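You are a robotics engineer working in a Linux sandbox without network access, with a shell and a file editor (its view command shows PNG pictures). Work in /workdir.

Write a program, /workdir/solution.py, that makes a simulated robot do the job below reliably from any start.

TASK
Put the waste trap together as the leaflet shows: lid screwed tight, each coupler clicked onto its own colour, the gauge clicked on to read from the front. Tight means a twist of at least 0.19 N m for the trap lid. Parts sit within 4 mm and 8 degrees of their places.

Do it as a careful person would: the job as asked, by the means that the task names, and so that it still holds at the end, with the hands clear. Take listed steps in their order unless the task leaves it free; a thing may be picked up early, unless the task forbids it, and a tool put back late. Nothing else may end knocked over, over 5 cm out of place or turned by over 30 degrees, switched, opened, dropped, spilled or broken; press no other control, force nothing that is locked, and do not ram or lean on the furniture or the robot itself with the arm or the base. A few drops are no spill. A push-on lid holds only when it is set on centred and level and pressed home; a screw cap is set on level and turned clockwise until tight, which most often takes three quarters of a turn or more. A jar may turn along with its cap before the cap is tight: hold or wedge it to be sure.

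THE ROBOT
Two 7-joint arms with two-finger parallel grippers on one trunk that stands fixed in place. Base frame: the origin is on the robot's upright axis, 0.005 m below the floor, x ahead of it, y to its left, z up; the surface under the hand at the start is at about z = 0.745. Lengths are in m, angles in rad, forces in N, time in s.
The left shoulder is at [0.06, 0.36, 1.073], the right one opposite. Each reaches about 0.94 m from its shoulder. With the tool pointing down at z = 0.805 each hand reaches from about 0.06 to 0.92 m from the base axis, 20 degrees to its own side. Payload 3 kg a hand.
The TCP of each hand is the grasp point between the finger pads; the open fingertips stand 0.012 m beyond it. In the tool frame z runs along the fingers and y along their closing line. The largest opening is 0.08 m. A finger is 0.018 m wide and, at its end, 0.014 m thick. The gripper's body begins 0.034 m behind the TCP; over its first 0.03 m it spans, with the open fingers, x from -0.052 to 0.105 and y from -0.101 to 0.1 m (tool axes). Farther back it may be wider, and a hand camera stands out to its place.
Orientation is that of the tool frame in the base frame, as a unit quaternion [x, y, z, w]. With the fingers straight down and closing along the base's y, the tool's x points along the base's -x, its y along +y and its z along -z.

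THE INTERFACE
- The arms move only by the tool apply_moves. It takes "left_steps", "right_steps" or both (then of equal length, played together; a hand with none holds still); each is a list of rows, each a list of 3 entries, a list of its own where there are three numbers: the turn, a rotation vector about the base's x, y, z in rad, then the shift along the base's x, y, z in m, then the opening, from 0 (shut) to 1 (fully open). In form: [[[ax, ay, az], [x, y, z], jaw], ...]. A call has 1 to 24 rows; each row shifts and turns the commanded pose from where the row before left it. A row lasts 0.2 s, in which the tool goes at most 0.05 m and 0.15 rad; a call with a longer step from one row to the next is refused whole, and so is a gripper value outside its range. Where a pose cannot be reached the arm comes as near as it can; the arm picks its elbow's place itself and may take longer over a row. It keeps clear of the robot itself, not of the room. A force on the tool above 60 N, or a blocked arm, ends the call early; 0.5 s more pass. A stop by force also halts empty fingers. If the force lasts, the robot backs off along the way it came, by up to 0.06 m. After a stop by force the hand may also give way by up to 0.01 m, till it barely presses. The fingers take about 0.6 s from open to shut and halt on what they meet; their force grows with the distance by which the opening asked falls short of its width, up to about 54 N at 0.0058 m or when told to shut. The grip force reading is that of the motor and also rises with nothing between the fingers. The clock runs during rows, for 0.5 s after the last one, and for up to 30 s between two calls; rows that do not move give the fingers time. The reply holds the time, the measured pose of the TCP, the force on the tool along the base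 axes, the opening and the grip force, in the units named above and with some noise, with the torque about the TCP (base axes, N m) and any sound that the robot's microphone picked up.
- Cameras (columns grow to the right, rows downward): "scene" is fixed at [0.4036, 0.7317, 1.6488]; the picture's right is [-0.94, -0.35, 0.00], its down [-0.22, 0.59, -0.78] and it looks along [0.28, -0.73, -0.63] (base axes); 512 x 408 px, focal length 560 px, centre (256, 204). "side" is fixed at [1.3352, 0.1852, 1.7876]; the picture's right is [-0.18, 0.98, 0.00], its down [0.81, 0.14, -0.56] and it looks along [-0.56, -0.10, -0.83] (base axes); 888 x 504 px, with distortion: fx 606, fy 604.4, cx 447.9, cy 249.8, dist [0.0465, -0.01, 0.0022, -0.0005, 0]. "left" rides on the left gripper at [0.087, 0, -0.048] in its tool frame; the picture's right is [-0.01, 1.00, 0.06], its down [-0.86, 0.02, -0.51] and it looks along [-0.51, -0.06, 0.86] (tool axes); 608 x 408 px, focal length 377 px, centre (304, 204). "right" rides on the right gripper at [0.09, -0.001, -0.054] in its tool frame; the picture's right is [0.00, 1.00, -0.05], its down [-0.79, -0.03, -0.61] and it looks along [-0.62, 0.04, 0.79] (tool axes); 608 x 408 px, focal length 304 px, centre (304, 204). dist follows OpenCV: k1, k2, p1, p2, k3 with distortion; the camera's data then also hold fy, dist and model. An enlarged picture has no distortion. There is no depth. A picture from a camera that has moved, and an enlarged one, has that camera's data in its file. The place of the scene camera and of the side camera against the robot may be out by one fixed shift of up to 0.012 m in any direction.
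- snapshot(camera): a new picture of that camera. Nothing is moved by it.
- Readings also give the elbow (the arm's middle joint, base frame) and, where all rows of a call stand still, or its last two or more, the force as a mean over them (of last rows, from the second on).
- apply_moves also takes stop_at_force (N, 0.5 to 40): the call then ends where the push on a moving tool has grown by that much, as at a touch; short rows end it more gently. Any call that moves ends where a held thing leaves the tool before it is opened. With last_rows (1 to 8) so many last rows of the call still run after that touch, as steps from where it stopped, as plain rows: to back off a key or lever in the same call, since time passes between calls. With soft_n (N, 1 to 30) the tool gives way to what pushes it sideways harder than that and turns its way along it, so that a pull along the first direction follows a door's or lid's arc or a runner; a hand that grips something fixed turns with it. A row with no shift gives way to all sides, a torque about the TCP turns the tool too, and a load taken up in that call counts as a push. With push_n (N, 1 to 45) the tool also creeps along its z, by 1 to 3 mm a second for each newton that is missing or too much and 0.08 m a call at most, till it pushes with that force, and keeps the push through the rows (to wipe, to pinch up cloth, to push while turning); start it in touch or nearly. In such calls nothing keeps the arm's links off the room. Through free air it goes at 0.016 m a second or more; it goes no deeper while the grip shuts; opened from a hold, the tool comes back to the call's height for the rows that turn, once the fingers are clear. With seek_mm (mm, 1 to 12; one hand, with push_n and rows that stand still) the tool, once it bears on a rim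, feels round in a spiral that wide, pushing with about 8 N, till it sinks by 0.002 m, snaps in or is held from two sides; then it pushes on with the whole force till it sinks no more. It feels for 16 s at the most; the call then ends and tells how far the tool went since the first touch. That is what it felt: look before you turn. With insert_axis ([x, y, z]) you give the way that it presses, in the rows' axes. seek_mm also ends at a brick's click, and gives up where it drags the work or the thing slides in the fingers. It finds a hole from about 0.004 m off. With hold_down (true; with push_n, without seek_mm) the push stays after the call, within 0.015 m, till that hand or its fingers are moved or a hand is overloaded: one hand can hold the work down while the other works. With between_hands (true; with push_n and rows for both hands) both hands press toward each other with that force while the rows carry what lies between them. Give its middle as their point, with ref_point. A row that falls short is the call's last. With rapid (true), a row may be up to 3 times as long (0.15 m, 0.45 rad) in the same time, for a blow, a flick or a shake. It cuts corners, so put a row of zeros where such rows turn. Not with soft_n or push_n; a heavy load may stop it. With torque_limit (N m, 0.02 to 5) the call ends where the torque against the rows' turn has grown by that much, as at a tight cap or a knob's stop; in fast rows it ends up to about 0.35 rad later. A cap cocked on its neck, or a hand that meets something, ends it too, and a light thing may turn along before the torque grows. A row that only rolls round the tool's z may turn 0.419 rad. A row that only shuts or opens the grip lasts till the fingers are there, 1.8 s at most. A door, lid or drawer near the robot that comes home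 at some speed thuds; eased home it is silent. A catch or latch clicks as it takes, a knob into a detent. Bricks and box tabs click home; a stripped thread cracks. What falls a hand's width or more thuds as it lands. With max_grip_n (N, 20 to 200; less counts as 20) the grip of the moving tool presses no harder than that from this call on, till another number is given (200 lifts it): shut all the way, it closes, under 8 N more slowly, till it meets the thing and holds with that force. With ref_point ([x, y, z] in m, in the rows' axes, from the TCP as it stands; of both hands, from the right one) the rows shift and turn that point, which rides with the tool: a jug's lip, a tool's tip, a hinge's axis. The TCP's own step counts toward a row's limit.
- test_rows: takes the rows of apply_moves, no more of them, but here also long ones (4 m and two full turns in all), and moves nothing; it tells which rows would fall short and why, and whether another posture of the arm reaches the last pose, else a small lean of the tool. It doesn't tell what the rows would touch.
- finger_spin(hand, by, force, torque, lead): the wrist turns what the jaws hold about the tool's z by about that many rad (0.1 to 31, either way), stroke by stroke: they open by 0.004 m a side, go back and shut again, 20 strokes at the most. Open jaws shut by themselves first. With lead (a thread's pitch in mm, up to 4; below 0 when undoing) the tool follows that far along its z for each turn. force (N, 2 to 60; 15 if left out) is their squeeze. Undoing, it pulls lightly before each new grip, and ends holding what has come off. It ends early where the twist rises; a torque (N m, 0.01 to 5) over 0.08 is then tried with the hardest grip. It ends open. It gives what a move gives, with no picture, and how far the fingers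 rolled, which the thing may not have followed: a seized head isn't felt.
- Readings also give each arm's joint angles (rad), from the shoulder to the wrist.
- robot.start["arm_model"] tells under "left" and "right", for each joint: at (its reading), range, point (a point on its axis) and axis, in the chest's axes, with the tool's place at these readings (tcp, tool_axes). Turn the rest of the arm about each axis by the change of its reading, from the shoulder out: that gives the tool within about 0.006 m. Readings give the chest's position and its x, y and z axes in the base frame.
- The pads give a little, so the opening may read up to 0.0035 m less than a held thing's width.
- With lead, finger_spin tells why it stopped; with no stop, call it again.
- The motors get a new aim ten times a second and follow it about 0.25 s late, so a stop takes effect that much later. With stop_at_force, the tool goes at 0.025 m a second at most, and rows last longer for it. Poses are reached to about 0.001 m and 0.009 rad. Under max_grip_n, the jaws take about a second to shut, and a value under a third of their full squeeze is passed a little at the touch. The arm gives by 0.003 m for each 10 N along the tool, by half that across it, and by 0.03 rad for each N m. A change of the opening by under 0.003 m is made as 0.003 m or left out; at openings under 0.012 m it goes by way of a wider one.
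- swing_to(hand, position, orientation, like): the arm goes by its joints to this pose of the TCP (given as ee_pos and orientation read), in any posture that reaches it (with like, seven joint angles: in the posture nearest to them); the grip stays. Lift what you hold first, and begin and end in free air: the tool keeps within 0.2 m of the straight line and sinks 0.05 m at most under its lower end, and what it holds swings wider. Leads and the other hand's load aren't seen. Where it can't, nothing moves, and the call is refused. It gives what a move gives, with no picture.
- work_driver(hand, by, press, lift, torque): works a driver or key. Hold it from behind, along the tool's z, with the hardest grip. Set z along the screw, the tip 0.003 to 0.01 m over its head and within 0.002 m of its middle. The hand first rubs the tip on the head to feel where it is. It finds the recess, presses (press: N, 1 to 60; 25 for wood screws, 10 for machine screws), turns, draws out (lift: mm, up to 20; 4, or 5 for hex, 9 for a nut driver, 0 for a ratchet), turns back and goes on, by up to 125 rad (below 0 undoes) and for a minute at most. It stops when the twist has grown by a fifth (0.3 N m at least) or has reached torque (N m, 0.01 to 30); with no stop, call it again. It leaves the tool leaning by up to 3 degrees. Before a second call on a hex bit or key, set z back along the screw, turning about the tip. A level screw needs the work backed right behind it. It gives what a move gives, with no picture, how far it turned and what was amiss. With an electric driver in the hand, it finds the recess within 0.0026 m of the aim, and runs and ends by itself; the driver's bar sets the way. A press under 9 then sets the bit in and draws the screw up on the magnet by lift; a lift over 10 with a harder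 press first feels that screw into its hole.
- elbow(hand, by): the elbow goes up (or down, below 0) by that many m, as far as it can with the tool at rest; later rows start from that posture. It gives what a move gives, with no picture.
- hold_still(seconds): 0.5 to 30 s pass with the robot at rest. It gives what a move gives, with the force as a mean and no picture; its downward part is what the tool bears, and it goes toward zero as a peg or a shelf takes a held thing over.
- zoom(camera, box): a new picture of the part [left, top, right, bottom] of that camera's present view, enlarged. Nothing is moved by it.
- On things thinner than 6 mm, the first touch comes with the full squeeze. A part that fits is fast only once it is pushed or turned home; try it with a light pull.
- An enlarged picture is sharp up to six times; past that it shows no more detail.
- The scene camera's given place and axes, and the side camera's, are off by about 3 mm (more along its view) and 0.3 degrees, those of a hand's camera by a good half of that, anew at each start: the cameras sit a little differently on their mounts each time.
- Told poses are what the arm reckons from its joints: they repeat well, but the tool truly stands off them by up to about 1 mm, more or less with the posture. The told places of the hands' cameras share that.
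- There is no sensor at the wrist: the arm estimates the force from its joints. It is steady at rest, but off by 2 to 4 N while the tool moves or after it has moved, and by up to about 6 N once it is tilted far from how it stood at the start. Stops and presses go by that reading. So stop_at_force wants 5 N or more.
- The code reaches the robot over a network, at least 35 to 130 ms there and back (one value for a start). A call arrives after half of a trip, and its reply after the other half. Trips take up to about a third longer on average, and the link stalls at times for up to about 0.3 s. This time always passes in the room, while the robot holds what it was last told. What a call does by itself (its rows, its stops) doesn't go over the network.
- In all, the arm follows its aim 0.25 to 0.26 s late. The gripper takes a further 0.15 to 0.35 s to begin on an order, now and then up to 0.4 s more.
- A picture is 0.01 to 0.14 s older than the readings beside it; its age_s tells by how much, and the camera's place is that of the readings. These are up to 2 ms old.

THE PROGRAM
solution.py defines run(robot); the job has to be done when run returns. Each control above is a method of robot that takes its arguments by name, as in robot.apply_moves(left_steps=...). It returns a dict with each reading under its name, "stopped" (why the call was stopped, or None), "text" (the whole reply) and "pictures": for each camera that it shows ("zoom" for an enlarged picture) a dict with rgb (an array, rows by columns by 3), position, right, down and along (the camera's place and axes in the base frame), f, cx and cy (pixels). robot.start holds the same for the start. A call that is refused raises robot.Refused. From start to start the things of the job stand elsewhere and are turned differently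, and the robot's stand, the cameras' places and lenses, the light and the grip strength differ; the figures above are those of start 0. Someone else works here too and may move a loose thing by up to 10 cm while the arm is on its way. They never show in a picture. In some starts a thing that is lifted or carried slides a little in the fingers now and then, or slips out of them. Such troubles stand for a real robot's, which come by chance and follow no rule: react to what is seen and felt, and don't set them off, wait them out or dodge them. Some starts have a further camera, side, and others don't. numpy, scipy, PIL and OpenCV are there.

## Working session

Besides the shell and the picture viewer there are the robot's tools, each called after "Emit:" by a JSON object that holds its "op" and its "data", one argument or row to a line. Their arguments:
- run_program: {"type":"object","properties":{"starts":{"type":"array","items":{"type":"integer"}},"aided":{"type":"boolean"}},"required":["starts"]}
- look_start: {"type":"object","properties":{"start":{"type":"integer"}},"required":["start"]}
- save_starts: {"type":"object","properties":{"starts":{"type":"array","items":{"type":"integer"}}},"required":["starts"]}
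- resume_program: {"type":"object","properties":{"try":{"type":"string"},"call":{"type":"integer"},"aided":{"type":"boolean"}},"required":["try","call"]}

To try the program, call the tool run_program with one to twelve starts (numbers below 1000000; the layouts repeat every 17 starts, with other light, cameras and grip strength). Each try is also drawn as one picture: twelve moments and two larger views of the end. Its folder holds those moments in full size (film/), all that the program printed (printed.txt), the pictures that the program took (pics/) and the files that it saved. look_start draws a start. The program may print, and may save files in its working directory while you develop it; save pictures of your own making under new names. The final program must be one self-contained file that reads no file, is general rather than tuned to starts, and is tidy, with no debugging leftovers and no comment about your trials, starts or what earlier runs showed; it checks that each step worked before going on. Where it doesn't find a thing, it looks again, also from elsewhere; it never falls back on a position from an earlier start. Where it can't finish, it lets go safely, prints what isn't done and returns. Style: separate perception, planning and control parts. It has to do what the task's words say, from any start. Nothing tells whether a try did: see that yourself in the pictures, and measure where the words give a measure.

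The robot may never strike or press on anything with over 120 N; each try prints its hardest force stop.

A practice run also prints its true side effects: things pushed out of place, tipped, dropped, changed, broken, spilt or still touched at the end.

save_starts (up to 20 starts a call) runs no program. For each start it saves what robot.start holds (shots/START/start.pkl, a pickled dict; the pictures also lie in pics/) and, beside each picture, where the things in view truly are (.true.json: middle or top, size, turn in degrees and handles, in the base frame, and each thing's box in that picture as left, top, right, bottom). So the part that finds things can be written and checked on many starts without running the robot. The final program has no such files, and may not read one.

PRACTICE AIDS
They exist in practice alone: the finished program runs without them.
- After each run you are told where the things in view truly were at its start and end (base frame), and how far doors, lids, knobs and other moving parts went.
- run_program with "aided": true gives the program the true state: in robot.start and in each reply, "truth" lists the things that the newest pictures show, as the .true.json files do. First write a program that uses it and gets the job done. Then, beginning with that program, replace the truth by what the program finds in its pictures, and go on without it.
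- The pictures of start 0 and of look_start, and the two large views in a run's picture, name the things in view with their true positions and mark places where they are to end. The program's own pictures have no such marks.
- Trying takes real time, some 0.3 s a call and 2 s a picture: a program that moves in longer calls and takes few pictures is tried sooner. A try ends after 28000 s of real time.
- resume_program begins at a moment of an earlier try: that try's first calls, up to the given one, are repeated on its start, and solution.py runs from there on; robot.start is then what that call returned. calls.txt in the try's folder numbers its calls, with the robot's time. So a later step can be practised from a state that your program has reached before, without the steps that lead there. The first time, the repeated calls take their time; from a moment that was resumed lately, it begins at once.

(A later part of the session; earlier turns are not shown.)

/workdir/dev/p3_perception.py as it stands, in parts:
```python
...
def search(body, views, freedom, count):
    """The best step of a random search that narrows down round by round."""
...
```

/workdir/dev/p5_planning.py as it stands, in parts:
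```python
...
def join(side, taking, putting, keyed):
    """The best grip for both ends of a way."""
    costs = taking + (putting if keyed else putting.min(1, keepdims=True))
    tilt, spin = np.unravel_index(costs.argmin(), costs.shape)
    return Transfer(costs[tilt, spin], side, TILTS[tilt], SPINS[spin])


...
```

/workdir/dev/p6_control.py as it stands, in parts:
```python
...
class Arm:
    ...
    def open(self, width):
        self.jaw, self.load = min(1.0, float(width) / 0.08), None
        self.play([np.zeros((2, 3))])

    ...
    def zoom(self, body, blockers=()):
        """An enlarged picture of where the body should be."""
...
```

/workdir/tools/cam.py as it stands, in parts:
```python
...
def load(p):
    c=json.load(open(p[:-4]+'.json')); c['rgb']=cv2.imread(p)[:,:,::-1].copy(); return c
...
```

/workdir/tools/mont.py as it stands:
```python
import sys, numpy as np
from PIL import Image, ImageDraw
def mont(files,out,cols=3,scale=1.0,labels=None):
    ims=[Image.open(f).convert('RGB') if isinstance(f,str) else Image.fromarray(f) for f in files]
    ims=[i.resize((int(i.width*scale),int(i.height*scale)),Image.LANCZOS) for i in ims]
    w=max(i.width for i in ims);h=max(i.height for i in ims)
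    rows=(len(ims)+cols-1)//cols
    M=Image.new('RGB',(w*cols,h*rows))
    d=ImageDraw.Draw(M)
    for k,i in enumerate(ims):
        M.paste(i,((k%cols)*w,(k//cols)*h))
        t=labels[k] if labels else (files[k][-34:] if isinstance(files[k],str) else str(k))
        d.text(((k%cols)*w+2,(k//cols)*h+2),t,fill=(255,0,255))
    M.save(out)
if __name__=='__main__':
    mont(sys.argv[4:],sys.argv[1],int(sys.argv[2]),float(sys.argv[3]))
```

```bash
cd /workdir && ls runs/026_start109/pics | tail -4; python3 tools/mont.py tmp/a.png 2 1.0 $(ls runs/026_start109/pics/*zoom.png | tail -1) runs/023_start109/v0250_lid.jpg; for d in runs/023_start{16,102,103,104,105,108,109,110} runs/022_start{13,15}; do echo -n "$d $(grep -m1 -o 's[01]\.[0-9]*' $d/log.txt): "; awk '/PLAN lid/{f=1} /CHECK lid/{f=0} f' $d/log.txt | grep -E "close" | grep -o " w[0-9.]*" | tr '\n' ' '; echo; done
```

```text
305_zoom.json
305_zoom.png
runs/023_start16 s0.975:  w58.1  w57.8  w57.6  w57.8 
runs/023_start102 s0.979:  w58.0  w58.4  w58.5  w58.8  w58.3 
runs/023_start103 s0.973:  w57.6  w58.3  w58.6  w57.5  w58.3 
runs/023_start104 s0.955:  w56.5  w56.8  w57.2  w56.8 
runs/023_start105 s0.935:  w56.3  w56.3  w56.0  w55.3 
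runs/023_start108 s1.065:  w63.1  w63.7  w62.9  w62.9 
runs/023_start109 s1.067:  w63.7  w63.6  w63.8  w64.1  w62.9 
runs/023_start110 s0.946:  w56.1  w56.4  w56.7  w55.8 
runs/022_start13 s1.062:  w63.8  w63.8  w63.8  w63.7  w63.4  w63.0  w63.8 
runs/022_start15 s0.990:  w59.2  w58.6  w59.2  w59.4 
```

View /workdir/tmp/a.png

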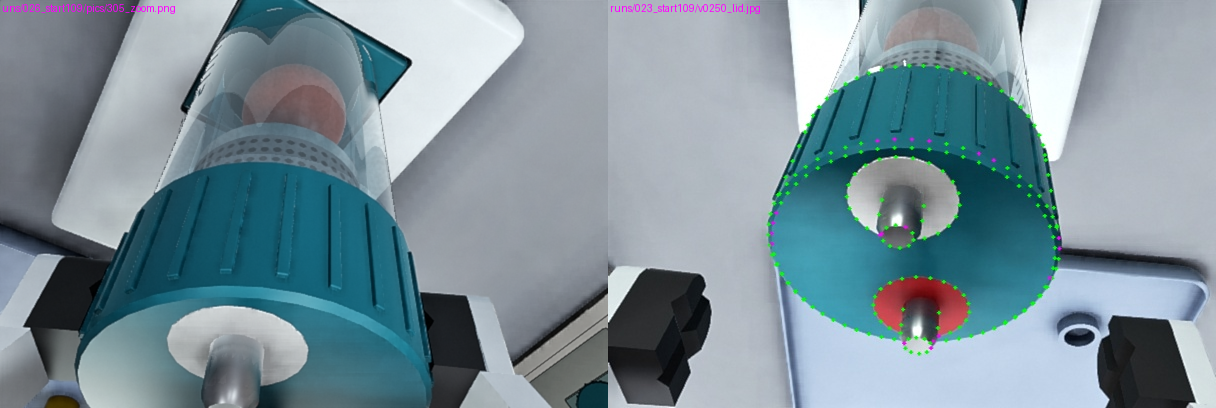

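```bash
cd /workdir && cat > solution.py <<'EOF'
import numpy as np
from scipy.spatial.transform import Rotation as R
def run(robot):
    Z=[0,0,0]
    def go(rows,**k): return robot.apply_moves(left_steps=rows,**k)
    def lid():
        r=robot.zoom(camera='left',box=[100,130,508,404]); t=[t for t in r['truth'] if t['name']=='trap lid'][0]
        y=R.from_quat(r['left_orientation']).as_matrix()[:,1]
        return np.array(t['centre']), (np.degrees(np.arctan2(y[1],y[0]))-t['yaw'])
    for k in range(19):
        c0,a=lid()
        r=go([[Z,Z,0]]*2,max_grip_n=200); w=r['left_width']
        go([[Z,[0,0,-0.003],0]]*3+[[[0,0,-0.02],Z,0]]*2+[[[0,0,0.02],Z,0]]*2+[[Z,[0,0,0.003],0]]*3); 
        r=go([[Z,Z,0]]); w2=r['left_width']; t=r['time_s']
        r=go([[Z,Z,0.9]]); c1,_=lid(); mv=np.linalg.norm(c1-c0)*1000
        print('%.1f (%.1f) w%.1f %.1f -> %.1f %.1fs moved %.0f'%(a,a%15,w*1e3,w2*1e3,r['left_width']*1e3,r['time_s']-t,mv))
        go([[[0,0,np.radians(1.0)],Z,0.9],[Z,Z,0.9]])
EOF
```

```text
(no output)
```

Emit:
{"op": "resume_program", "data": {
  "try": "023_start109",
  "call": 251,
  "aided": true
}}

```text
start 109: the program crashed; ended at 450 s after 1 calls; force stops 0; side effects: the hand isn't clear of trap basket; picture: runs/027_start109/film.png
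truly, at the start (base frame, m): waste trap holder middle [0.812, 0.143, 0.772], turned -86.0 degrees; waste jar middle [0.809, 0.484, 0.793], turned -84.0 degrees; float ball middle [0.695, 0.373, 0.76], turned -87.0 degrees; strainer basket middle [0.815, 0.38, 0.766], turned -87.0 degrees; pleated filter middle [0.689, 0.478, 0.763], turned -87.0 degrees; trap lid middle [0.836, -0.06, 0.758], turned -87.0 degrees; hose coupler middle [0.719, -0.057, 0.756], turned -87.0 degrees; hose coupler middle [0.722, -0.114, 0.756], turned -87.0 degrees; vacuum gauge middle [0.827, -0.16, 0.756], turned -87.0 degrees; fittings tray middle [0.782, -0.11, 0.741], turned -87.0 degrees; blue plug middle [0.877, -0.325, 0.742], turned 90.0 degrees; yellow plug middle [0.901, -0.308, 0.742], turned 90.0 degrees; blue plug middle [0.878, -0.351, 0.742], turned 88.0 degrees
truly, at the end (base frame, m): waste trap holder middle [0.812, 0.143, 0.772], turned -86.0 degrees; waste jar middle [0.81, 0.174, 0.802], turned -86.0 degrees; float ball middle [0.812, 0.175, 0.78], turned -72.0 degrees; strainer basket middle [0.81, 0.173, 0.839], turned -116.0 degrees; pleated filter middle [0.81, 0.173, 0.841], turned -115.0 degrees; trap lid middle [0.81, 0.174, 0.863], turned -77.0 degrees; hose coupler middle [0.719, -0.057, 0.756], turned -87.0 degrees; hose coupler middle [0.722, -0.114, 0.756], turned -87.0 degrees; vacuum gauge middle [0.827, -0.16, 0.756], turned -87.0 degrees; jar tray middle [0.752, 0.429, 0.741], turned -87.0 degrees; waste trap leaflet middle [1.115, 0.203, 0.868], turned -80.0 degrees; fittings tray middle [0.782, -0.11, 0.741], turned -87.0 degrees
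Traceback (most recent call last):
  File "solution.py", line 11, in run
    c0,a=lid()
         ~~~^^
  File "solution.py", line 8, in lid
    y=R.from_quat(r['left_orientation']).as_matrix()[:,1]
                  ~^^^^^^^^^^^^^^^^^^^^
KeyError: 'left_orientation'
```

```bash
cd /workdir && sed -i "s/y=R.from_quat(r\['left_orientation'\])/y=R.from_quat(robot.hold_still(seconds=0.5)['left_orientation'])/" solution.py
```

```text
(no output)
```

Emit:
{"op": "resume_program", "data": {
  "try": "023_start109",
  "call": 251,
  "aided": true
}}

```text
start 109: the program ran to its end; ended at 635 s after 171 calls; force stops 0; side effects: trap lid is still touched; picture: runs/028_start109/film.png
truly, at the start (base frame, m): waste trap holder middle [0.812, 0.143, 0.772], turned -86.0 degrees; waste jar middle [0.809, 0.484, 0.793], turned -84.0 degrees; float ball middle [0.695, 0.373, 0.76], turned -87.0 degrees; strainer basket middle [0.815, 0.38, 0.766], turned -87.0 degrees; pleated filter middle [0.689, 0.478, 0.763], turned -87.0 degrees; trap lid middle [0.836, -0.06, 0.758], turned -87.0 degrees; hose coupler middle [0.719, -0.057, 0.756], turned -87.0 degrees; hose coupler middle [0.722, -0.114, 0.756], turned -87.0 degrees; vacuum gauge middle [0.827, -0.16, 0.756], turned -87.0 degrees; fittings tray middle [0.782, -0.11, 0.741], turned -87.0 degrees; blue plug middle [0.877, -0.325, 0.742], turned 90.0 degrees; yellow plug middle [0.901, -0.308, 0.742], turned 90.0 degrees; blue plug middle [0.878, -0.351, 0.742], turned 88.0 degrees
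truly, at the end (base frame, m): waste trap holder middle [0.812, 0.143, 0.772], turned -86.0 degrees; waste jar middle [0.811, 0.175, 0.802], turned -86.0 degrees; float ball middle [0.818, 0.178, 0.78], turned -75.0 degrees; strainer basket middle [0.813, 0.175, 0.84], turned -115.0 degrees; trap lid middle [0.813, 0.176, 0.864], turned -62.0 degrees; hose coupler middle [0.719, -0.057, 0.756], turned -87.0 degrees; hose coupler middle [0.722, -0.114, 0.756], turned -87.0 degrees; vacuum gauge middle [0.827, -0.16, 0.756], turned -87.0 degrees; jar tray middle [0.752, 0.429, 0.741], turned -87.0 degrees; waste trap leaflet middle [1.115, 0.203, 0.868], turned -80.0 degrees; fittings tray middle [0.782, -0.11, 0.741], turned -87.0 degrees
-99.9 (5.1) w63.2 63.2 -> 72.2 1.5s moved 0
-99.3 (5.7) w63.4 63.4 -> 72.2 1.2s moved 0
-98.2 (6.8) w63.5 63.5 -> 71.5 1.2s moved 0
-97.2 (7.8) w63.7 63.7 -> 71.8 1.2s moved 0
-96.3 (8.7) w63.7 63.6 -> 71.6 1.5s moved 4
-96.3 (8.7) w63.6 63.6 -> 71.5 1.2s moved 1
-96.2 (8.8) w63.6 63.6 -> 71.5 1.1s moved 0
-96.2 (8.8) w63.6 63.6 -> 71.5 1.4s moved 0
-96.0 (9.0) w63.6 63.6 -> 71.5 1.4s moved 0
-96.1 (8.9) w63.6 63.6 -> 71.5 1.1s moved 0
-96.2 (8.8) w63.6 63.6 -> 71.5 1.2s moved 0
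-96.1 (8.9) w63.6 63.6 -> 71.5 1.5s moved 0
-96.0 (9.0) w63.6 63.6 -> 71.5 1.2s moved 0
-96.2 (8.8) w63.6 63.6 -> 71.5 1.4s moved 0
-96.2 (8.8) w63.6 63.6 -> 71.5 1.2s moved 0
-96.2 (8.8) w63.6 63.6 -> 71.4 1.2s moved 0
-96.0 (9.0) w63.6 63.6 -> 71.5 1.5s moved 0
-96.2 (8.8) w63.6 63.5 -> 71.4 1.2s moved 0
-96.2 (8.8) w63.6 63.5 -> 71.5 1.2s moved 1
```

```bash
cd /workdir && cat > tmp/stick.py <<'EOF'
import numpy as np
from scipy.spatial.transform import Rotation as R
def run(robot):
    Z=[0,0,0]; last=[robot.start]
    def go(rows,**k):
        last[0]=robot.apply_moves(left_steps=[[list(map(float,a)),list(map(float,b)),j] for a,b,j in rows],**k); return last[0]
    def axes(): return R.from_quat(last[0]['left_orientation']).as_matrix()
    def lid():
        r=robot.zoom(camera='left',box=[100,130,508,404]); t=[t for t in r['truth'] if t['name']=='trap lid'][0]
        y=axes()[:,1]
        return (np.array(t['centre'])-last[0]['left_ee_pos'])@y*1000, (np.degrees(np.arctan2(y[1],y[0]))-t['yaw'])
    def stuck(): return abs(lid()[0]-o0)>2.5 or last[0]['left_width']<0.068
    J=0.9; D=np.array([0,0,-0.003]); o0=lid()[0]
    def wiggle(ax,a,j,n=3): return [[Z,D,j]]*n+[[ax*a,Z,j]]*2+[[-ax*a,Z,j]]*4+[[ax*a,Z,j]]*2+[[Z,-D,j]]*n
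    for sq,sign in SQ:
        out=[]
        for k in range(17):
            _,a=lid()
            go([[Z,Z,0]]*2,max_grip_n=sq)
            r=go([[Z,D,0]]*3+[[[0,0,-0.02],Z,0]]*2+[[[0,0,0.02],Z,0]]*2+[[Z,-D,0]]*3); w=r['left_width']; g=r['left_gripper_force']
            go([[Z,Z,J]]); s='%.0f:%.1f'%(a,w*1e3)
            if stuck():
                s+=' STUCK'
                for name,rows in (('pitch',wiggle(axes()[:,1],0.05,J)),('roll',wiggle(axes()[:,0],0.04,J)),('pitch2',wiggle(axes()[:,1],0.1,J,5)),('roll2',wiggle(axes()[:,0],0.08,J,5))):
                    go(rows)
                    if not stuck(): s+=' freed by '+name; break
                else:
                    print(sq,g,out,s,'for good'); return
            out.append(s)
            go([[[0,0,sign*np.radians(1.0)],Z,J],[Z,Z,J]])
        print(sq,g,' '.join(out))
SQ=[(20,1),(30,-1),(200,1),(200,-1)]
EOF
cp tmp/stick.py solution.py
```

```text
(no output)
```

Emit:
{"op": "resume_program", "data": {
  "try": "023_start109",
  "call": 251,
  "aided": true
}}

```text
start 109: the program ran to its end; ended at 929 s after 419 calls; force stops 1, the hardest at 61 N; side effects: the hand isn't clear of trap basket; picture: runs/029_start109/film.png
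truly, at the start (base frame, m): waste trap holder middle [0.812, 0.143, 0.772], turned -86.0 degrees; waste jar middle [0.809, 0.484, 0.793], turned -84.0 degrees; float ball middle [0.695, 0.373, 0.76], turned -87.0 degrees; strainer basket middle [0.815, 0.38, 0.766], turned -87.0 degrees; pleated filter middle [0.689, 0.478, 0.763], turned -87.0 degrees; trap lid middle [0.836, -0.06, 0.758], turned -87.0 degrees; hose coupler middle [0.719, -0.057, 0.756], turned -87.0 degrees; hose coupler middle [0.722, -0.114, 0.756], turned -87.0 degrees; vacuum gauge middle [0.827, -0.16, 0.756], turned -87.0 degrees; fittings tray middle [0.782, -0.11, 0.741], turned -87.0 degrees; blue plug middle [0.877, -0.325, 0.742], turned 90.0 degrees; yellow plug middle [0.901, -0.308, 0.742], turned 90.0 degrees; blue plug middle [0.878, -0.351, 0.742], turned 88.0 degrees
truly, at the end (base frame, m): waste trap holder middle [0.812, 0.143, 0.772], turned -86.0 degrees; waste jar middle [0.809, 0.175, 0.802], turned -86.0 degrees; float ball middle [0.801, 0.174, 0.779], turned -73.0 degrees; strainer basket middle [0.809, 0.174, 0.839], turned -116.0 degrees; trap lid middle [0.809, 0.175, 0.863], turned -80.0 degrees; hose coupler middle [0.719, -0.057, 0.756], turned -87.0 degrees; hose coupler middle [0.722, -0.114, 0.756], turned -87.0 degrees; vacuum gauge middle [0.827, -0.16, 0.756], turned -87.0 degrees; jar tray middle [0.752, 0.429, 0.741], turned -87.0 degrees; waste trap leaflet middle [1.115, 0.203, 0.868], turned -80.0 degrees; fittings tray middle [0.782, -0.11, 0.741], turned -87.0 degrees
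20 16.3 -100:63.2 STUCK freed by roll -99:63.4 -97:63.6 -96:63.7 -96:63.8 -95:63.8 -94:64.0 -93:64.1 -92:64.1 -91:64.2 -90:64.2 -89:64.2 -88:64.1 -87:63.8 STUCK freed by pitch2 -86:64.0 -84:63.8 -83:63.6
30 27.9 -82:63.5 -83:63.7 -84:63.8 -85:64.0 -86:64.0 -87:64.1 -88:64.1 -89:64.2 -90:64.2 -91:64.2 -92:64.1 -93:64.1 -94:64.0 -95:63.8 -96:63.8 -97:63.7 -98:63.6
200 56.0 -99:63.4 -98:63.6 -97:63.7 -96:63.8 -95:63.8 -94:64.0 -93:64.1 -92:64.1 -91:64.2 -90:64.2 -89:64.2 -88:64.1 -87:64.1 -86:64.0 -85:63.8 -84:63.8 -83:63.6
200 55.6 -82:63.4 -83:63.5 -83:63.7 -84:63.8 -85:63.8 -86:64.0 -87:64.1 -88:64.1 -89:64.2 -90:64.2 -91:64.2 -91:64.2 -92:64.1 -93:64.1 -94:64.0 -95:63.8 -96:63.8
```

```bash
cd /workdir && for s in 104 105; do awk '/CHECK lid/{f=1} f' runs/023_start$s/log.txt | cut -c1-150 | sed -n '1p;8,23p'; done; grep -A9 -m1 "PLAN filter" runs/023_start106/log.txt | cut -c1-150
```

```text
208 370s CHECK lid [0.  0.1 0.4] yaw 35.3
218 388s   look lid 1 e0.92 c0.61 last0.92 sh1.00 err [ 1.3 -0.2 -0.4] dy179.8
220 390s   look lid 2 e0.93 c0.59 last0.92 sh1.00 err [ 1.2 -0.2 -0.4] dy179.8
222 392s   look lid 3 e0.93 c0.59 last0.91 sh0.82 err [ 1.2 -0.2 -0.4] dy179.8
223 392s   load q0.78/0.89 moved [ 0.9 -0.3 -0.2] err [ 1.3  0.9 -0.9] lean 2.3/1
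225 395s    lower [0.7 0.  2.2] F[-0.6 -0.1  4.3] tw-0.11 w14.3 z870.6 strain[0.7 0.  2.2] q1 -0.2
226 396s    press  F[-0.2  1.  10.7] tw-0.08 w14.3 z870.5 strain[ 1.6 -0.2  6.2] q1 -0.2
227 398s    press  F[ 0.1  0.6 15.3] tw-0.07 w14.3 z870.4 strain[ 2.3 -0.2  9.6] q1 -0.2
228 399s    press  F[-1.   0.5 21.3] tw-0.09 w14.3 z870.4 strain[ 3.1 -0.3 13.2] q1 -0.2
229 400s    press  F[ 0.   0.9 25.5] tw-0.09 w14.3 z870.3 strain[ 3.8 -0.5 16.2] q1 -0.2
230 401s    press  F[ 0.2  0.6 31.7] tw-0.08 w14.3 z870.2 strain[ 4.5 -0.5 19.6] q1 -0.2
231 402s    press  F[-0.8  0.7 35.1] tw-0.09 w14.3 z870.2 strain[ 5.2 -0.7 22.4] q1 -0.2
232 403s    press  F[-1.3  0.4 41.5] tw-0.08 w14.3 z870.2 strain[ 6.  -0.7 26.2] q1 -0.2
233 405s    press  F[-1.4  0.4 45.9] tw-0.10 w14.3 z870.1 strain[ 6.7 -0.8 29.1] q1 -0.2
234 406s    press  F[-1.8  1.8 51.1] tw-0.11 w14.3 z870.1 strain[ 7.3 -1.1 32.4] q1 -0.2
234 406s TROUBLE it did not click
249 429s   INSPECT holder True ['0.78', '0.77'] err [ 1.4  0.1 -0.7] dy-0.2
249 462s CHECK lid [-0.  -0.1  0.6] yaw -72.5
260 483s   look lid 1 e0.93 c0.61 last0.93 sh1.00 err [ 0.3  0.9 -0.3] dy179.8 lean 1.1/0
262 485s   look lid 2 e0.93 c0.59 last0.87 sh1.00 err [ 0.1  1.2 -0.6] dy179.9 lean 1.1/0
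264 487s   look lid 3 e0.92 c0.60 last0.90 sh0.75 err [ 0.1  1.3 -0.6] dy-180.0 lean 1.1/0
265 487s   load q0.83/0.83 moved [-0.3  0.2  0.2] err [-1.1  1.  -1.2]
267 491s    lower [0.  0.6 1.8] F[-0.9 -0.9  2.6] tw-0.04 w13.6 z867.5 strain[0.  0.6 1.8] q1 0.1
268 492s    press  F[-2.3 -0.3 10.4] tw-0.04 w13.6 z867.4 strain[1.2 0.8 7.6] q1 0.1
269 493s    press  F[ 1.  -0.1 17.4] tw-0.05 w13.6 z867.4 strain[ 2.1  1.1 12. ] q1 0.1
270 494s    press  F[ 1.4  0.8 21.1] tw-0.03 w13.6 z867.4 strain[ 2.7  1.3 15.2] q1 0.1
271 496s    press  F[ 1.3 -0.7 26.7] tw-0.03 w13.6 z867.4 strain[ 3.5  1.7 19.2] q1 0.1
272 497s    press  F[ 1.8 -0.1 30. ] tw-0.03 w13.6 z867.4 strain[ 4.3  1.8 22.8] q1 0.1
273 498s    press  F[ 3.1 -0.7 36.1] tw-0.02 w13.6 z867.4 strain[ 5.1  2.3 27.4] q1 0.1
274 499s    press  F[ 2.8 -0.2 40.7] tw-0.02 w13.6 z867.4 strain[ 6.   2.5 31.3] q1 0.1
275 501s    press  F[ 2.9 -1.5 46.2] tw-0.02 w13.6 z867.3 strain[ 6.9  2.9 35.4] q1 0.1
276 502s    press  F[ 4.2 -1.4 51.1] tw0.00 w13.6 z867.4 strain[ 7.2  3.  39.4] q1 0.1
276 502s TROUBLE it did not click
291 527s   INSPECT holder True ['0.70', '0.70'] err [ 0.   0.7 -0.5] dy-0.3
104 171s PLAN filter left tilt 0.0 cost 0.0 
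107 176s   look filter 1 e0.95 c1.00 last0.95 sh1.00 err [-0.6  0.4  0.5]
109 178s   look filter 2 e0.95 c0.68 last0.67 sh1.00 err [-0.4  0.3  0.4]
110 181s    lower [ 0.3 -0.4 -0.2] F[-1.4  0.6  1.5] tw0.11 w53.1 z781.7 strain[ 0.3 -0.4 -0.2] q1 0.1
111 181s TROUBLE the filter is not where it was expected
111 181s   look filter 3 e0.94 c0.47 last0.27 sh1.00 err [-0.3  0.4  0.1]
123 201s   INSPECT holder True ['0.69', '0.69'] err [-0.5  0.9 -1.1] dy0.3
136 220s   INSPECT filter True ['0.91', '0.91'] err [-0.4  0.6  0.1]
136 220s PLAN filter left tilt 0.0 cost 0.0 
139 227s   look filter 1 e0.97 c1.00 last0.97 sh1.00 err [-0.5  0.4  0.7]
```

```bash
cd /workdir && cat > tmp/stick.py <<'EOF'
import numpy as np
from scipy.spatial.transform import Rotation as R
def run(robot):
    Z=np.zeros(3); last=[robot.start]; rng=np.random.default_rng(SEED); notes=[]
    def go(rows,**k):
        last[0]=robot.apply_moves(left_steps=[[list(map(float,a)),list(map(float,b)),j] for a,b,j in rows],**k)
        if last[0]['stopped']: notes.append('stop:'+last[0]['stopped'][25:75])
        return last[0]
    def axes(): return R.from_quat(last[0]['left_orientation']).as_matrix()
    def pos(): return np.array(last[0]['left_ee_pos'])
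    T=[None]
    def lid():
        r=robot.zoom(camera='left',box=[100,130,508,404]); T[0]=[t for t in r['truth'] if t['name']=='trap lid'][0]
        return (np.array(T[0]['centre'])-pos())@axes()[:,1]*1000
    def stuck(): return abs(lid())>3 or last[0]['left_width']<0.068
    J=0.92; D=np.array([0,0,-0.003]); lid(); p0=pos(); print('lean',axes()[:,2].round(2))
    def goto(p,yaw,tilt):
        M=R.from_rotvec([0,0,yaw]).as_matrix()@R.from_rotvec([0,-tilt,0]).as_matrix()@np.diag([-1,1,-1.])
        rv=R.from_matrix(M@axes().T).as_rotvec(); n=1+int(np.linalg.norm(rv)/0.07)
        go([[rv/n,(p-pos())/n,J]]*n+[[Z,Z,J]])
    def wiggle(ax,a,j,n=3): return [[Z,D,j]]*n+[[ax*a,Z,j]]*2+[[-ax*a,Z,j]]*4+[[ax*a,Z,j]]*2+[[Z,-D,j]]*n
    for name,ph,dz,tilt,mode,N in VARIANTS:
        notes.clear(); n=0
        for k in range(N):
            goto(p0+[0,0,dz/1000]+rng.normal(size=3)*3e-4,np.radians(T[0]['yaw']-180+ph+rng.normal()*0.7),tilt)
            go([[Z,Z,0]]*2,max_grip_n=200)
            rows=[[Z,D,0]]*3+[[[0,0,-0.02],Z,0]]*2+[[[0,0,0.02],Z,0]]*2
            if mode=='press': go(rows); go([[Z,Z,J]]); go([[Z,-D,J]]*3)
            elif mode=='plain': go([[Z,Z,J]])
            else: go(rows+[[Z,-D,0]]*3); go([[Z,Z,J]])
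            if stuck():
                n+=1; both=last[0]['left_width']<0.068
                for m,rows in 2*(('regrip',None),('roll',wiggle(axes()[:,0],0.04,J)),('pitch2',wiggle(axes()[:,1],0.1,J,4)),('roll2',wiggle(axes()[:,0],0.08,J,4))):
                    if rows is None: go([[Z,Z,0]]*2); go([[Z,Z,J]])
                    else: go(rows)
                    if not stuck(): notes.append('%d%s:%s'%(k,'B' if both else '',m)); break
                else:
                    print(name,n,notes,'for good'); return
        print(name,n,'of',N,notes)
SEED=1
VARIANTS=[('flat',-11,0,0,'',30),('flat plain',-11,0,0,'plain',30),('deep',-11,-5,0,'',30),('shallow',-11,7,0,'',30),('tilt',-11,0,-0.2,'',30),('vertex',0,0,0,'',30)]
EOF
cp tmp/stick.py solution.py
```

```text
(no output)
```

Emit:
{"op": "resume_program", "data": {
  "try": "023_start109",
  "call": 251,
  "aided": true
}}

```text
start 109: the program ran to its end; ended at 487 s after 24 calls; force stops 0; side effects: trap lid is still touched; picture: runs/030_start109/film.png
truly, at the start (base frame, m): waste trap holder middle [0.812, 0.143, 0.772], turned -86.0 degrees; waste jar middle [0.809, 0.484, 0.793], turned -84.0 degrees; float ball middle [0.695, 0.373, 0.76], turned -87.0 degrees; strainer basket middle [0.815, 0.38, 0.766], turned -87.0 degrees; pleated filter middle [0.689, 0.478, 0.763], turned -87.0 degrees; trap lid middle [0.836, -0.06, 0.758], turned -87.0 degrees; hose coupler middle [0.719, -0.057, 0.756], turned -87.0 degrees; hose coupler middle [0.722, -0.114, 0.756], turned -87.0 degrees; vacuum gauge middle [0.827, -0.16, 0.756], turned -87.0 degrees; fittings tray middle [0.782, -0.11, 0.741], turned -87.0 degrees; blue plug middle [0.877, -0.325, 0.742], turned 90.0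 degrees; yellow plug middle [0.901, -0.308, 0.742], turned 90.0 degrees; blue plug middle [0.878, -0.351, 0.742], turned 88.0 degrees
truly, at the end (base frame, m): waste trap holder middle [0.812, 0.143, 0.772], turned -86.0 degrees; waste jar middle [0.813, 0.174, 0.803], turned -86.0 degrees; float ball middle [0.819, 0.171, 0.78], turned -77.0 degrees; strainer basket middle [0.814, 0.173, 0.84], turned -117.0 degrees; trap lid middle [0.815, 0.174, 0.864], turned -76.0 degrees; hose coupler middle [0.719, -0.057, 0.756], turned -87.0 degrees; hose coupler middle [0.722, -0.114, 0.756], turned -87.0 degrees; vacuum gauge middle [0.827, -0.16, 0.756], turned -87.0 degrees; jar tray middle [0.752, 0.429, 0.741], turned -87.0 degrees; waste trap leaflet middle [1.115, 0.203, 0.868], turned -80.0 degrees; fittings tray middle [0.782, -0.11, 0.741], turned -87.0 degrees
lean [ 0.  0. -1.]
flat 1 [] for good
```

```bash
cd /workdir && python3 tools/mont.py tmp/a.png 3 0.7 runs/023_start106/v0111_filter.jpg runs/023_start106/v0109_filter.jpg runs/023_start104/v0218_lid.jpg runs/023_start107/v0140_holder.jpg runs/023_start107/v0144_holder.jpg runs/023_start107/v0145_load.jpg; grep -E "look holder|CHECK|lower" runs/023_start107/log.txt | cut -c1-110 | head -26
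```

```text
43 100s    lower [ 0.4 -0.6 -0.1] F[0.7 1.6 2.2] tw0.00 w80.0 z821.9 strain[ 0.4 -0.6 -0.1] q1 -0.0
47 105s   look holder 1 e0.86 c0.91 last0.86 sh0.65 err [-0.8  0.3 -0.4] dy0.3
49 107s   look holder 2 e0.85 c0.82 last0.90 sh0.56 err [-0.1  0.6 -1.9] dy0.2
51 110s   look holder 3 e0.88 c0.79 last0.94 sh0.66 err [-0.1  0.7 -2.3] dy0.2
54 114s    lower [ 0.2 -0.3  7.1] F[-0.6  0.8  0.1] tw0.05 w58.9 z830.9 strain[0. 0. 0.] q1 -0.0
59 118s CHECK jar [0. 0. 0.] yaw 0.0
65 130s    lower [0.1 0.6 0.9] F[ 0.1 -0.3 -0.7] tw0.04 w53.8 z758.2 strain[0.1 0.6 0.9] q1 -0.3
69 138s   look holder 1 e0.90 c0.82 last0.90 sh0.85 err [-0.5  0.5 -1.5] dy0.3
71 140s   look holder 2 e0.89 c0.79 last0.88 sh0.80 err [-0.2  0.8 -2.6] dy0.3
73 142s   look holder 3 e0.89 c0.77 last0.90 sh0.82 err [-0.1  0.9 -3.1] dy0.2
76 146s    lower [-0.5  0.6  2.2] F[-0.5  0.8  6.4] tw0.11 w32.2 z863.5 strain[-0.5  0.6  2.2] q1 -0.0
82 152s CHECK ball [-1.4 -0.6  3.4] yaw 0.0
88 163s    lower [ 0.1 -0.3 -0.4] F[-0.6  0.8  0.7] tw0.05 w73.1 z785.7 strain[ 0.1 -0.3 -0.4] q1 -0.2
92 170s   look holder 1 e0.87 c0.91 last0.87 sh0.86 err [-0.1  0.5 -2.5] dy0.3
94 172s   look holder 2 e0.87 c0.83 last0.87 sh0.78 err [ 0.   0.8 -3. ] dy0.3
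96 174s   look holder 3 e0.86 c0.79 last0.86 sh0.78 err [ 0.1  0.9 -3.3] dy0.2
99 180s    lower [0.4 0.3 3. ] F[1.7 1.2 2.7] tw0.08 w52.9 z863.6 strain[0.4 0.3 3. ] q1 -0.0
105 186s CHECK basket [-1.2  0.6  3. ] yaw -0.0
111 196s    lower [ 0.4 -0.1 -0.5] F[0.9 0.2 1. ] tw0.14 w56.1 z780.1 strain[ 0.4 -0.1 -0.5] q1 -0.2
122 213s    lower [-0.1  0.1  0.8] F[ 0.2 -0.5  3.1] tw0.12 w35.2 z874.6 strain[-0.1  0.1  0.8] q1 -0.3
127 217s CHECK filter [-0.6 -0.9  0.6] yaw 0.0
136 233s    lower [ 0.1 -0.2  0.1] F[ 1.4 -1.5  0. ] tw0.05 w80.0 z755.2 strain[ 0.1 -0.2  0.1] q1 0.1
140 240s   look holder 1 e0.90 c1.00 last0.90 sh0.46 err [ 0.1 -0.1 -3.9] dy0.4
142 242s   look holder 2 e0.90 c0.94 last0.88 sh0.59 err [-0.3 -0.4 -4.1] dy0.4
144 244s   look holder 3 e0.90 c0.96 last0.91 sh0.47 err [-0.4 -0.4 -4.4] dy0.4
147 248s    lower [ 0.   0.8 25.9] F[-0.3 -1.   1.8] tw-0.01 w64.4 z882.6 strain[0. 0. 0.] q1 -0.2
```

View /workdir/tmp/a.png

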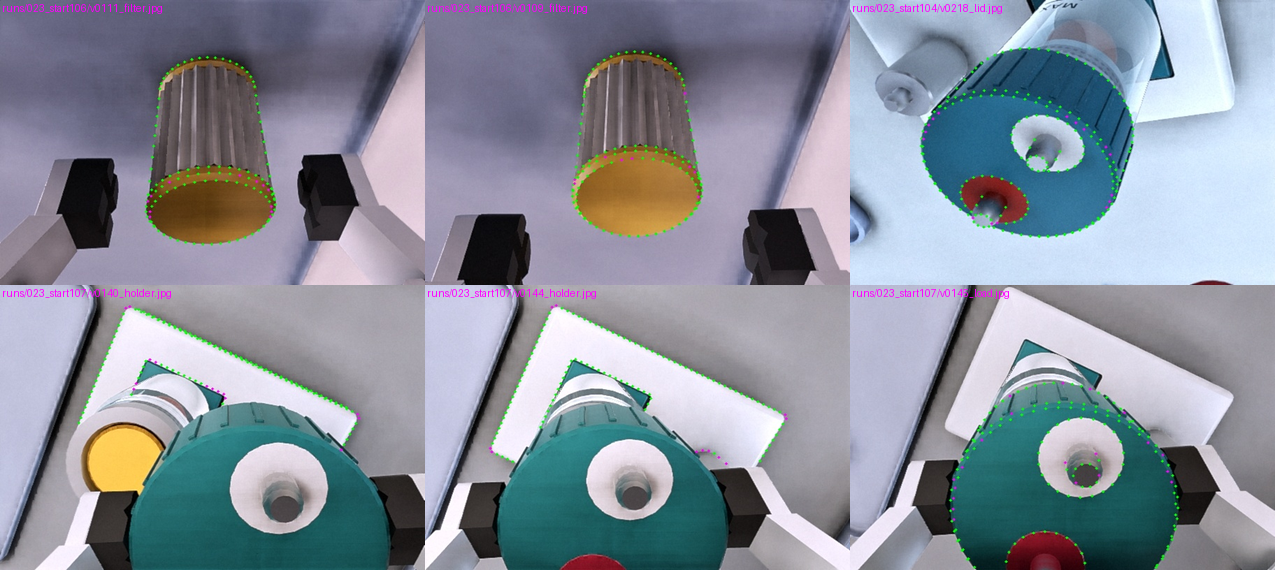

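```bash
cd /workdir && python3 - <<'EOF'
import json,glob
rows=[]
for s in list(range(17)):
    T={}
    for f in glob.glob(f'shots/{s}/pics/*.true.json'):
        d=json.load(open(f)); d=d if isinstance(d,list) else d.get('things',d)
        for t in d: T[t['name']]=t
    g=lambda n:[round(x*1000,1) for x in T[n]['size']] if n in T else None
    rows.append((g('waste jar'),s,g('waste trap holder'),g('trap lid'),g('strainer basket'),g('hose coupler')))
for r in sorted(rows,key=lambda r:r[0][2])[::2]: print(r)
EOF
python3 - <<'EOF'
s=open('/workdir/tmp/stick.py').read()
s=s.replace("2*(('regrip',None),","2*(('down',0),('regrip',None),")
s=s.replace("                    else: go(rows)\n","""                    elif rows==0:
                        z=pos()[2]; i=0
                        while i<8 and last[0]['left_contact_force'][2]<38 and z-pos()[2]<0.006: go([[Z,D*1.5,J],[Z,Z,J]]); i+=1
                        notes.append('F%.0f sank%.1f'%(last[0]['left_contact_force'][2],1000*(z-pos()[2]))); go([[Z,-D*1.5,J]]*i)
                    else: go(rows)
""")
s=s[:s.index('VARIANTS=')]+"VARIANTS=[('tilt',-11,0,-0.2,'',30),('vertex',0,0,0,'',30),('shallow',-11,7,0,'',20),('deep',-11,-5,0,'',20),('flat plain',-11,0,0,'plain',20),('flat',-11,0,0,'',20)]\n"
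open('/workdir/tmp/stick.py','w').write(s); open('/workdir/solution.py','w').write(s)
EOF
```

```text
([52.0, 52.0, 93.0], 9, [158.0, 102.0, 64.0], [56.0, 56.0, 34.0], [47.0, 47.0, 47.0], [15.0, 15.0, 29.0])
([53.0, 53.0, 95.0], 2, [162.0, 105.0, 66.0], [57.0, 57.0, 34.0], [48.0, 48.0, 48.0], [15.0, 15.0, 30.0])
([54.0, 54.0, 97.0], 14, [165.0, 107.0, 67.0], [58.0, 58.0, 35.0], [49.0, 49.0, 49.0], [16.0, 16.0, 30.0])
([55.0, 55.0, 98.0], 1, [166.0, 107.0, 67.0], [59.0, 59.0, 35.0], [49.0, 49.0, 49.0], [16.0, 16.0, 30.0])
([55.0, 55.0, 98.0], 16, [167.0, 108.0, 68.0], [59.0, 59.0, 35.0], [49.0, 49.0, 49.0], [16.0, 16.0, 30.0])
([57.0, 57.0, 101.0], 4, [172.0, 111.0, 70.0], [61.0, 61.0, 36.0], [51.0, 51.0, 51.0], [16.0, 16.0, 31.0])
([59.0, 59.0, 105.0], 10, [179.0, 116.0, 73.0], [63.0, 63.0, 38.0], [53.0, 53.0, 53.0], [17.0, 17.0, 33.0])
([60.0, 60.0, 107.0], 7, [182.0, 118.0, 74.0], [64.0, 64.0, 39.0], [53.0, 53.0, 53.0], [17.0, 17.0, 33.0])
([60.0, 60.0, 108.0], 5, [183.0, 118.0, 74.0], [65.0, 65.0, 39.0], [54.0, 54.0, 54.0], [17.0, 17.0, 33.0])
```

Emit:
{"op": "resume_program", "data": {
  "try": "023_start109",
  "call": 251,
  "aided": true
}}

```text
start 109: the program ran to its end; ended at 780 s after 251 calls; force stops 0; side effects: trap lid is still touched; picture: runs/031_start109/film.png
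truly, at the start (base frame, m): waste trap holder middle [0.812, 0.143, 0.772], turned -86.0 degrees; waste jar middle [0.809, 0.484, 0.793], turned -84.0 degrees; float ball middle [0.695, 0.373, 0.76], turned -87.0 degrees; strainer basket middle [0.815, 0.38, 0.766], turned -87.0 degrees; pleated filter middle [0.689, 0.478, 0.763], turned -87.0 degrees; trap lid middle [0.836, -0.06, 0.758], turned -87.0 degrees; hose coupler middle [0.719, -0.057, 0.756], turned -87.0 degrees; hose coupler middle [0.722, -0.114, 0.756], turned -87.0 degrees; vacuum gauge middle [0.827, -0.16, 0.756], turned -87.0 degrees; fittings tray middle [0.782, -0.11, 0.741], turned -87.0 degrees; blue plug middle [0.877, -0.325, 0.742], turned 90.0 degrees; yellow plug middle [0.901, -0.308, 0.742], turned 90.0 degrees; blue plug middle [0.878, -0.351, 0.742], turned 88.0 degrees
truly, at the end (base frame, m): waste trap holder middle [0.812, 0.143, 0.772], turned -86.0 degrees; waste jar middle [0.812, 0.174, 0.803], turned -86.0 degrees; float ball middle [0.818, 0.173, 0.78], turned -92.0 degrees; strainer basket middle [0.813, 0.174, 0.84], turned -120.0 degrees; trap lid middle [0.814, 0.175, 0.864], turned -79.0 degrees; hose coupler middle [0.719, -0.057, 0.756], turned -87.0 degrees; hose coupler middle [0.722, -0.114, 0.756], turned -87.0 degrees; vacuum gauge middle [0.827, -0.16, 0.756], turned -87.0 degrees; jar tray middle [0.752, 0.429, 0.741], turned -87.0 degrees; waste trap leaflet middle [1.115, 0.203, 0.868], turned -80.0 degrees; fittings tray middle [0.782, -0.11, 0.741], turned -87.0 degrees
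lean [ 0.  0. -1.]
tilt 0 of 30 []
vertex 2 ['F38 sank1.0', '2:roll2', 'F43 sank4.1', 'F42 sank4.8'] for good
```

```bash
cd /workdir && python3 - <<'EOF'
s=open('/workdir/tmp/stick.py').read()
s=s.replace("ph+rng.normal()*0.7","ph+rng.uniform(-12,12)")
s=s[:s.index('VARIANTS=')]+"VARIANTS=[('tilt.2',-11,0,0.2,'',50),('tilt-.1',-11,0,-0.1,'',60),('tilt.1',-11,0,0.1,'',40),('tilt.05',-11,0,0.05,'',40)]\n"
open('/workdir/solution.py','w').write(s)
EOF
cat > tools/errs.py <<'EOF'
import re,sys,glob,numpy as np,collections
E=collections.defaultdict(list)
for r in sys.argv[1:]:
  for f in glob.glob(f'/workdir/runs/{r}_*/log.txt'):
    L=open(f).read().split('\n'); part=''
    for i,l in enumerate(L):
        m=re.search(r'PLAN ([a-z ]+) (left|right)',l)
        if m: part=m.group(1)
        m=re.search(r'look ([a-z ]+) (\d) .*last([\d.]+).*err \[(.*?)\]',l); nxt=L[i+1] if i+1<len(L) else ''
        if m:
            kind='check' if 'CHECK' in nxt else 'base' if 'load' in nxt else 'pick' if 'close' in nxt else None
            if kind: E[(kind,part,m.group(1))].append([*map(float,m.group(4).split()),float(m.group(3))])
        m=re.search(r'load q([\d.]+)/([\d.]+).*err \[(.*?)\]',l)
        if m: E[('load',part,'')].append([*map(float,m.group(3).split()),max(float(m.group(1)),float(m.group(2)))])
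for k in sorted(E):
    e=np.array(E[k]); xy=np.hypot(e[:,0],e[:,1])
    print('%-5s %-13s %-13s n%2d xy med %.1f max %.1f  z %.1f..%.1f qmin %.2f'%(*k,len(e),np.median(xy),xy.max(),e[:,2].min(),e[:,2].max(),e[:,3].min()))
EOF
python3 tools/errs.py 023; grep -h "CHECK basket" runs/023_*/log.txt | cut -d' ' -f3-9 | tr '\n' ';'
```

```text
base  ball          holder        n10 xy med 1.1 max 1.7  z -3.1..1.5 qmin 0.59
base  basket        holder        n10 xy med 0.7 max 1.6  z -3.3..0.6 qmin 0.63
base  filter        basket        n 9 xy med 0.8 max 1.2  z -1.1..1.2 qmin 0.62
base  gauge         holder        n 4 xy med 1.0 max 2.4  z -1.2..1.1 qmin 0.71
base  jar           holder        n11 xy med 0.9 max 2.2  z -2.3..0.5 qmin 0.66
base  lid           holder        n13 xy med 0.8 max 1.8  z -4.7..-0.7 qmin 0.69
base  red coupler   lid           n 8 xy med 0.6 max 1.3  z -1.6..0.4 qmin 0.53
base  white coupler lid           n 4 xy med 0.5 max 1.2  z -1.0..0.4 qmin 0.80
check ball          ball          n10 xy med 1.1 max 1.6  z 0.4..2.1 qmin 0.93
check basket        basket        n10 xy med 1.0 max 1.2  z -1.4..1.2 qmin 0.77
check filter        filter        n 9 xy med 0.8 max 1.1  z -1.7..0.8 qmin 0.98
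check gauge         gauge         n 4 xy med 0.4 max 1.3  z -0.6..1.0 qmin 0.97
check jar           jar           n10 xy med 0.8 max 1.3  z -1.3..0.6 qmin 0.65
check lid           lid           n 6 xy med 0.9 max 1.5  z -1.3..0.7 qmin 0.88
check red coupler   red coupler   n 4 xy med 0.5 max 1.0  z -2.2..1.0 qmin 0.88
check white coupler white coupler n 4 xy med 0.6 max 1.1  z -0.4..1.1 qmin 0.90
load  ball                        n10 xy med 0.6 max 1.4  z -1.0..1.2 qmin 0.94
load  basket                      n10 xy med 0.8 max 1.3  z -1.1..1.1 qmin 0.77
load  filter                      n 9 xy med 0.8 max 1.3  z -0.9..0.4 qmin 0.61
load  gauge                       n 6 xy med 0.6 max 1.3  z 0.2..1.1 qmin 0.90
load  jar                         n12 xy med 0.8 max 1.4  z -4.3..0.8 qmin 0.48
load  lid                         n14 xy med 0.5 max 1.3  z -2.9..1.0 qmin 0.87
load  red coupler                 n 8 xy med 1.5 max 2.1  z -2.0..0.7 qmin 0.77
load  white coupler               n 4 xy med 1.0 max 1.2  z -2.5..1.3 qmin 0.79
pick  ball          ball          n10 xy med 0.7 max 1.6  z -1.0..0.4 qmin 0.88
pick  basket        basket        n10 xy med 0.7 max 1.1  z -1.4..1.0 qmin 0.75
pick  filter        filter        n 9 xy med 0.7 max 1.1  z -1.2..0.5 qmin 0.43
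pick  gauge         gauge         n 7 xy med 1.0 max 1.7  z -1.5..1.0 qmin 0.91
pick  jar           jar           n12 xy med 0.9 max 1.2  z -1.3..0.9 qmin 0.61
pick  lid           lid           n10 xy med 0.5 max 1.3  z -2.1..1.0 qmin 0.90
pick  red coupler   red coupler   n28 xy med 0.6 max 1.4  z -1.6..0.5 qmin 0.87
pick  white coupler white coupler n 4 xy med 0.7 max 1.5  z -1.6..0.9 qmin 0.82
CHECK basket [0.2 0.3 1. ] yaw;CHECK basket [0.5 0.4 0.9] yaw 0.0;CHECK basket [-0.2  0.2  0.5];CHECK basket [-1.4 -0.6 -1.1] yaw 0.0;CHECK basket [-1.2  0.6  0.5];CHECK basket [-1.2  0.6  3.;CHECK basket [-0.5  0.  -0.2];CHECK basket [-0.1 -0.2  0.4] yaw;CHECK basket [0.8 0.6 0.4] yaw -0.0;CHECK basket [ 0.5  0.7 -0.6];
```

Emit:
{"op": "resume_program", "data": {
  "try": "023_start109",
  "call": 251,
  "aided": true
}}

```text
start 109: the program ran to its end; ended at 1878 s after 1040 calls; force stops 0; side effects: trap lid is still touched; picture: runs/032_start109/film.png
truly, at the start (base frame, m): waste trap holder middle [0.812, 0.143, 0.772], turned -86.0 degrees; waste jar middle [0.809, 0.484, 0.793], turned -84.0 degrees; float ball middle [0.695, 0.373, 0.76], turned -87.0 degrees; strainer basket middle [0.815, 0.38, 0.766], turned -87.0 degrees; pleated filter middle [0.689, 0.478, 0.763], turned -87.0 degrees; trap lid middle [0.836, -0.06, 0.758], turned -87.0 degrees; hose coupler middle [0.719, -0.057, 0.756], turned -87.0 degrees; hose coupler middle [0.722, -0.114, 0.756], turned -87.0 degrees; vacuum gauge middle [0.827, -0.16, 0.756], turned -87.0 degrees; fittings tray middle [0.782, -0.11, 0.741], turned -87.0 degrees; blue plug middle [0.877, -0.325, 0.742], turned 90.0 degrees; yellow plug middle [0.901, -0.308, 0.742], turned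 90.0 degrees; blue plug middle [0.878, -0.351, 0.742], turned 88.0 degrees
truly, at the end (base frame, m): waste trap holder middle [0.812, 0.143, 0.772], turned -86.0 degrees; waste jar middle [0.812, 0.175, 0.803], turned -87.0 degrees; float ball middle [0.818, 0.178, 0.781], turned -88.0 degrees; strainer basket middle [0.814, 0.175, 0.841], turned -116.0 degrees; trap lid middle [0.815, 0.174, 0.865], turned -85.0 degrees; hose coupler middle [0.719, -0.057, 0.756], turned -87.0 degrees; hose coupler middle [0.722, -0.114, 0.756], turned -87.0 degrees; vacuum gauge middle [0.827, -0.16, 0.756], turned -87.0 degrees; jar tray middle [0.752, 0.429, 0.741], turned -87.0 degrees; waste trap leaflet middle [1.115, 0.203, 0.868], turned -80.0 degrees; fittings tray middle [0.782, -0.11, 0.741], turned -87.0 degrees
lean [ 0.  0. -1.]
tilt.2 0 of 50 []
tilt-.1 1 of 60 ['F44 sank1.8', '47:roll2']
tilt.1 1 of 40 ['F2 sank12.7', '23:down']
tilt.05 3 ['F45 sank1.3', '8:roll2', 'F39 sank1.2', '13:pitch2', 'F42 sank4.9', 'F42 sank4.6'] for good
```

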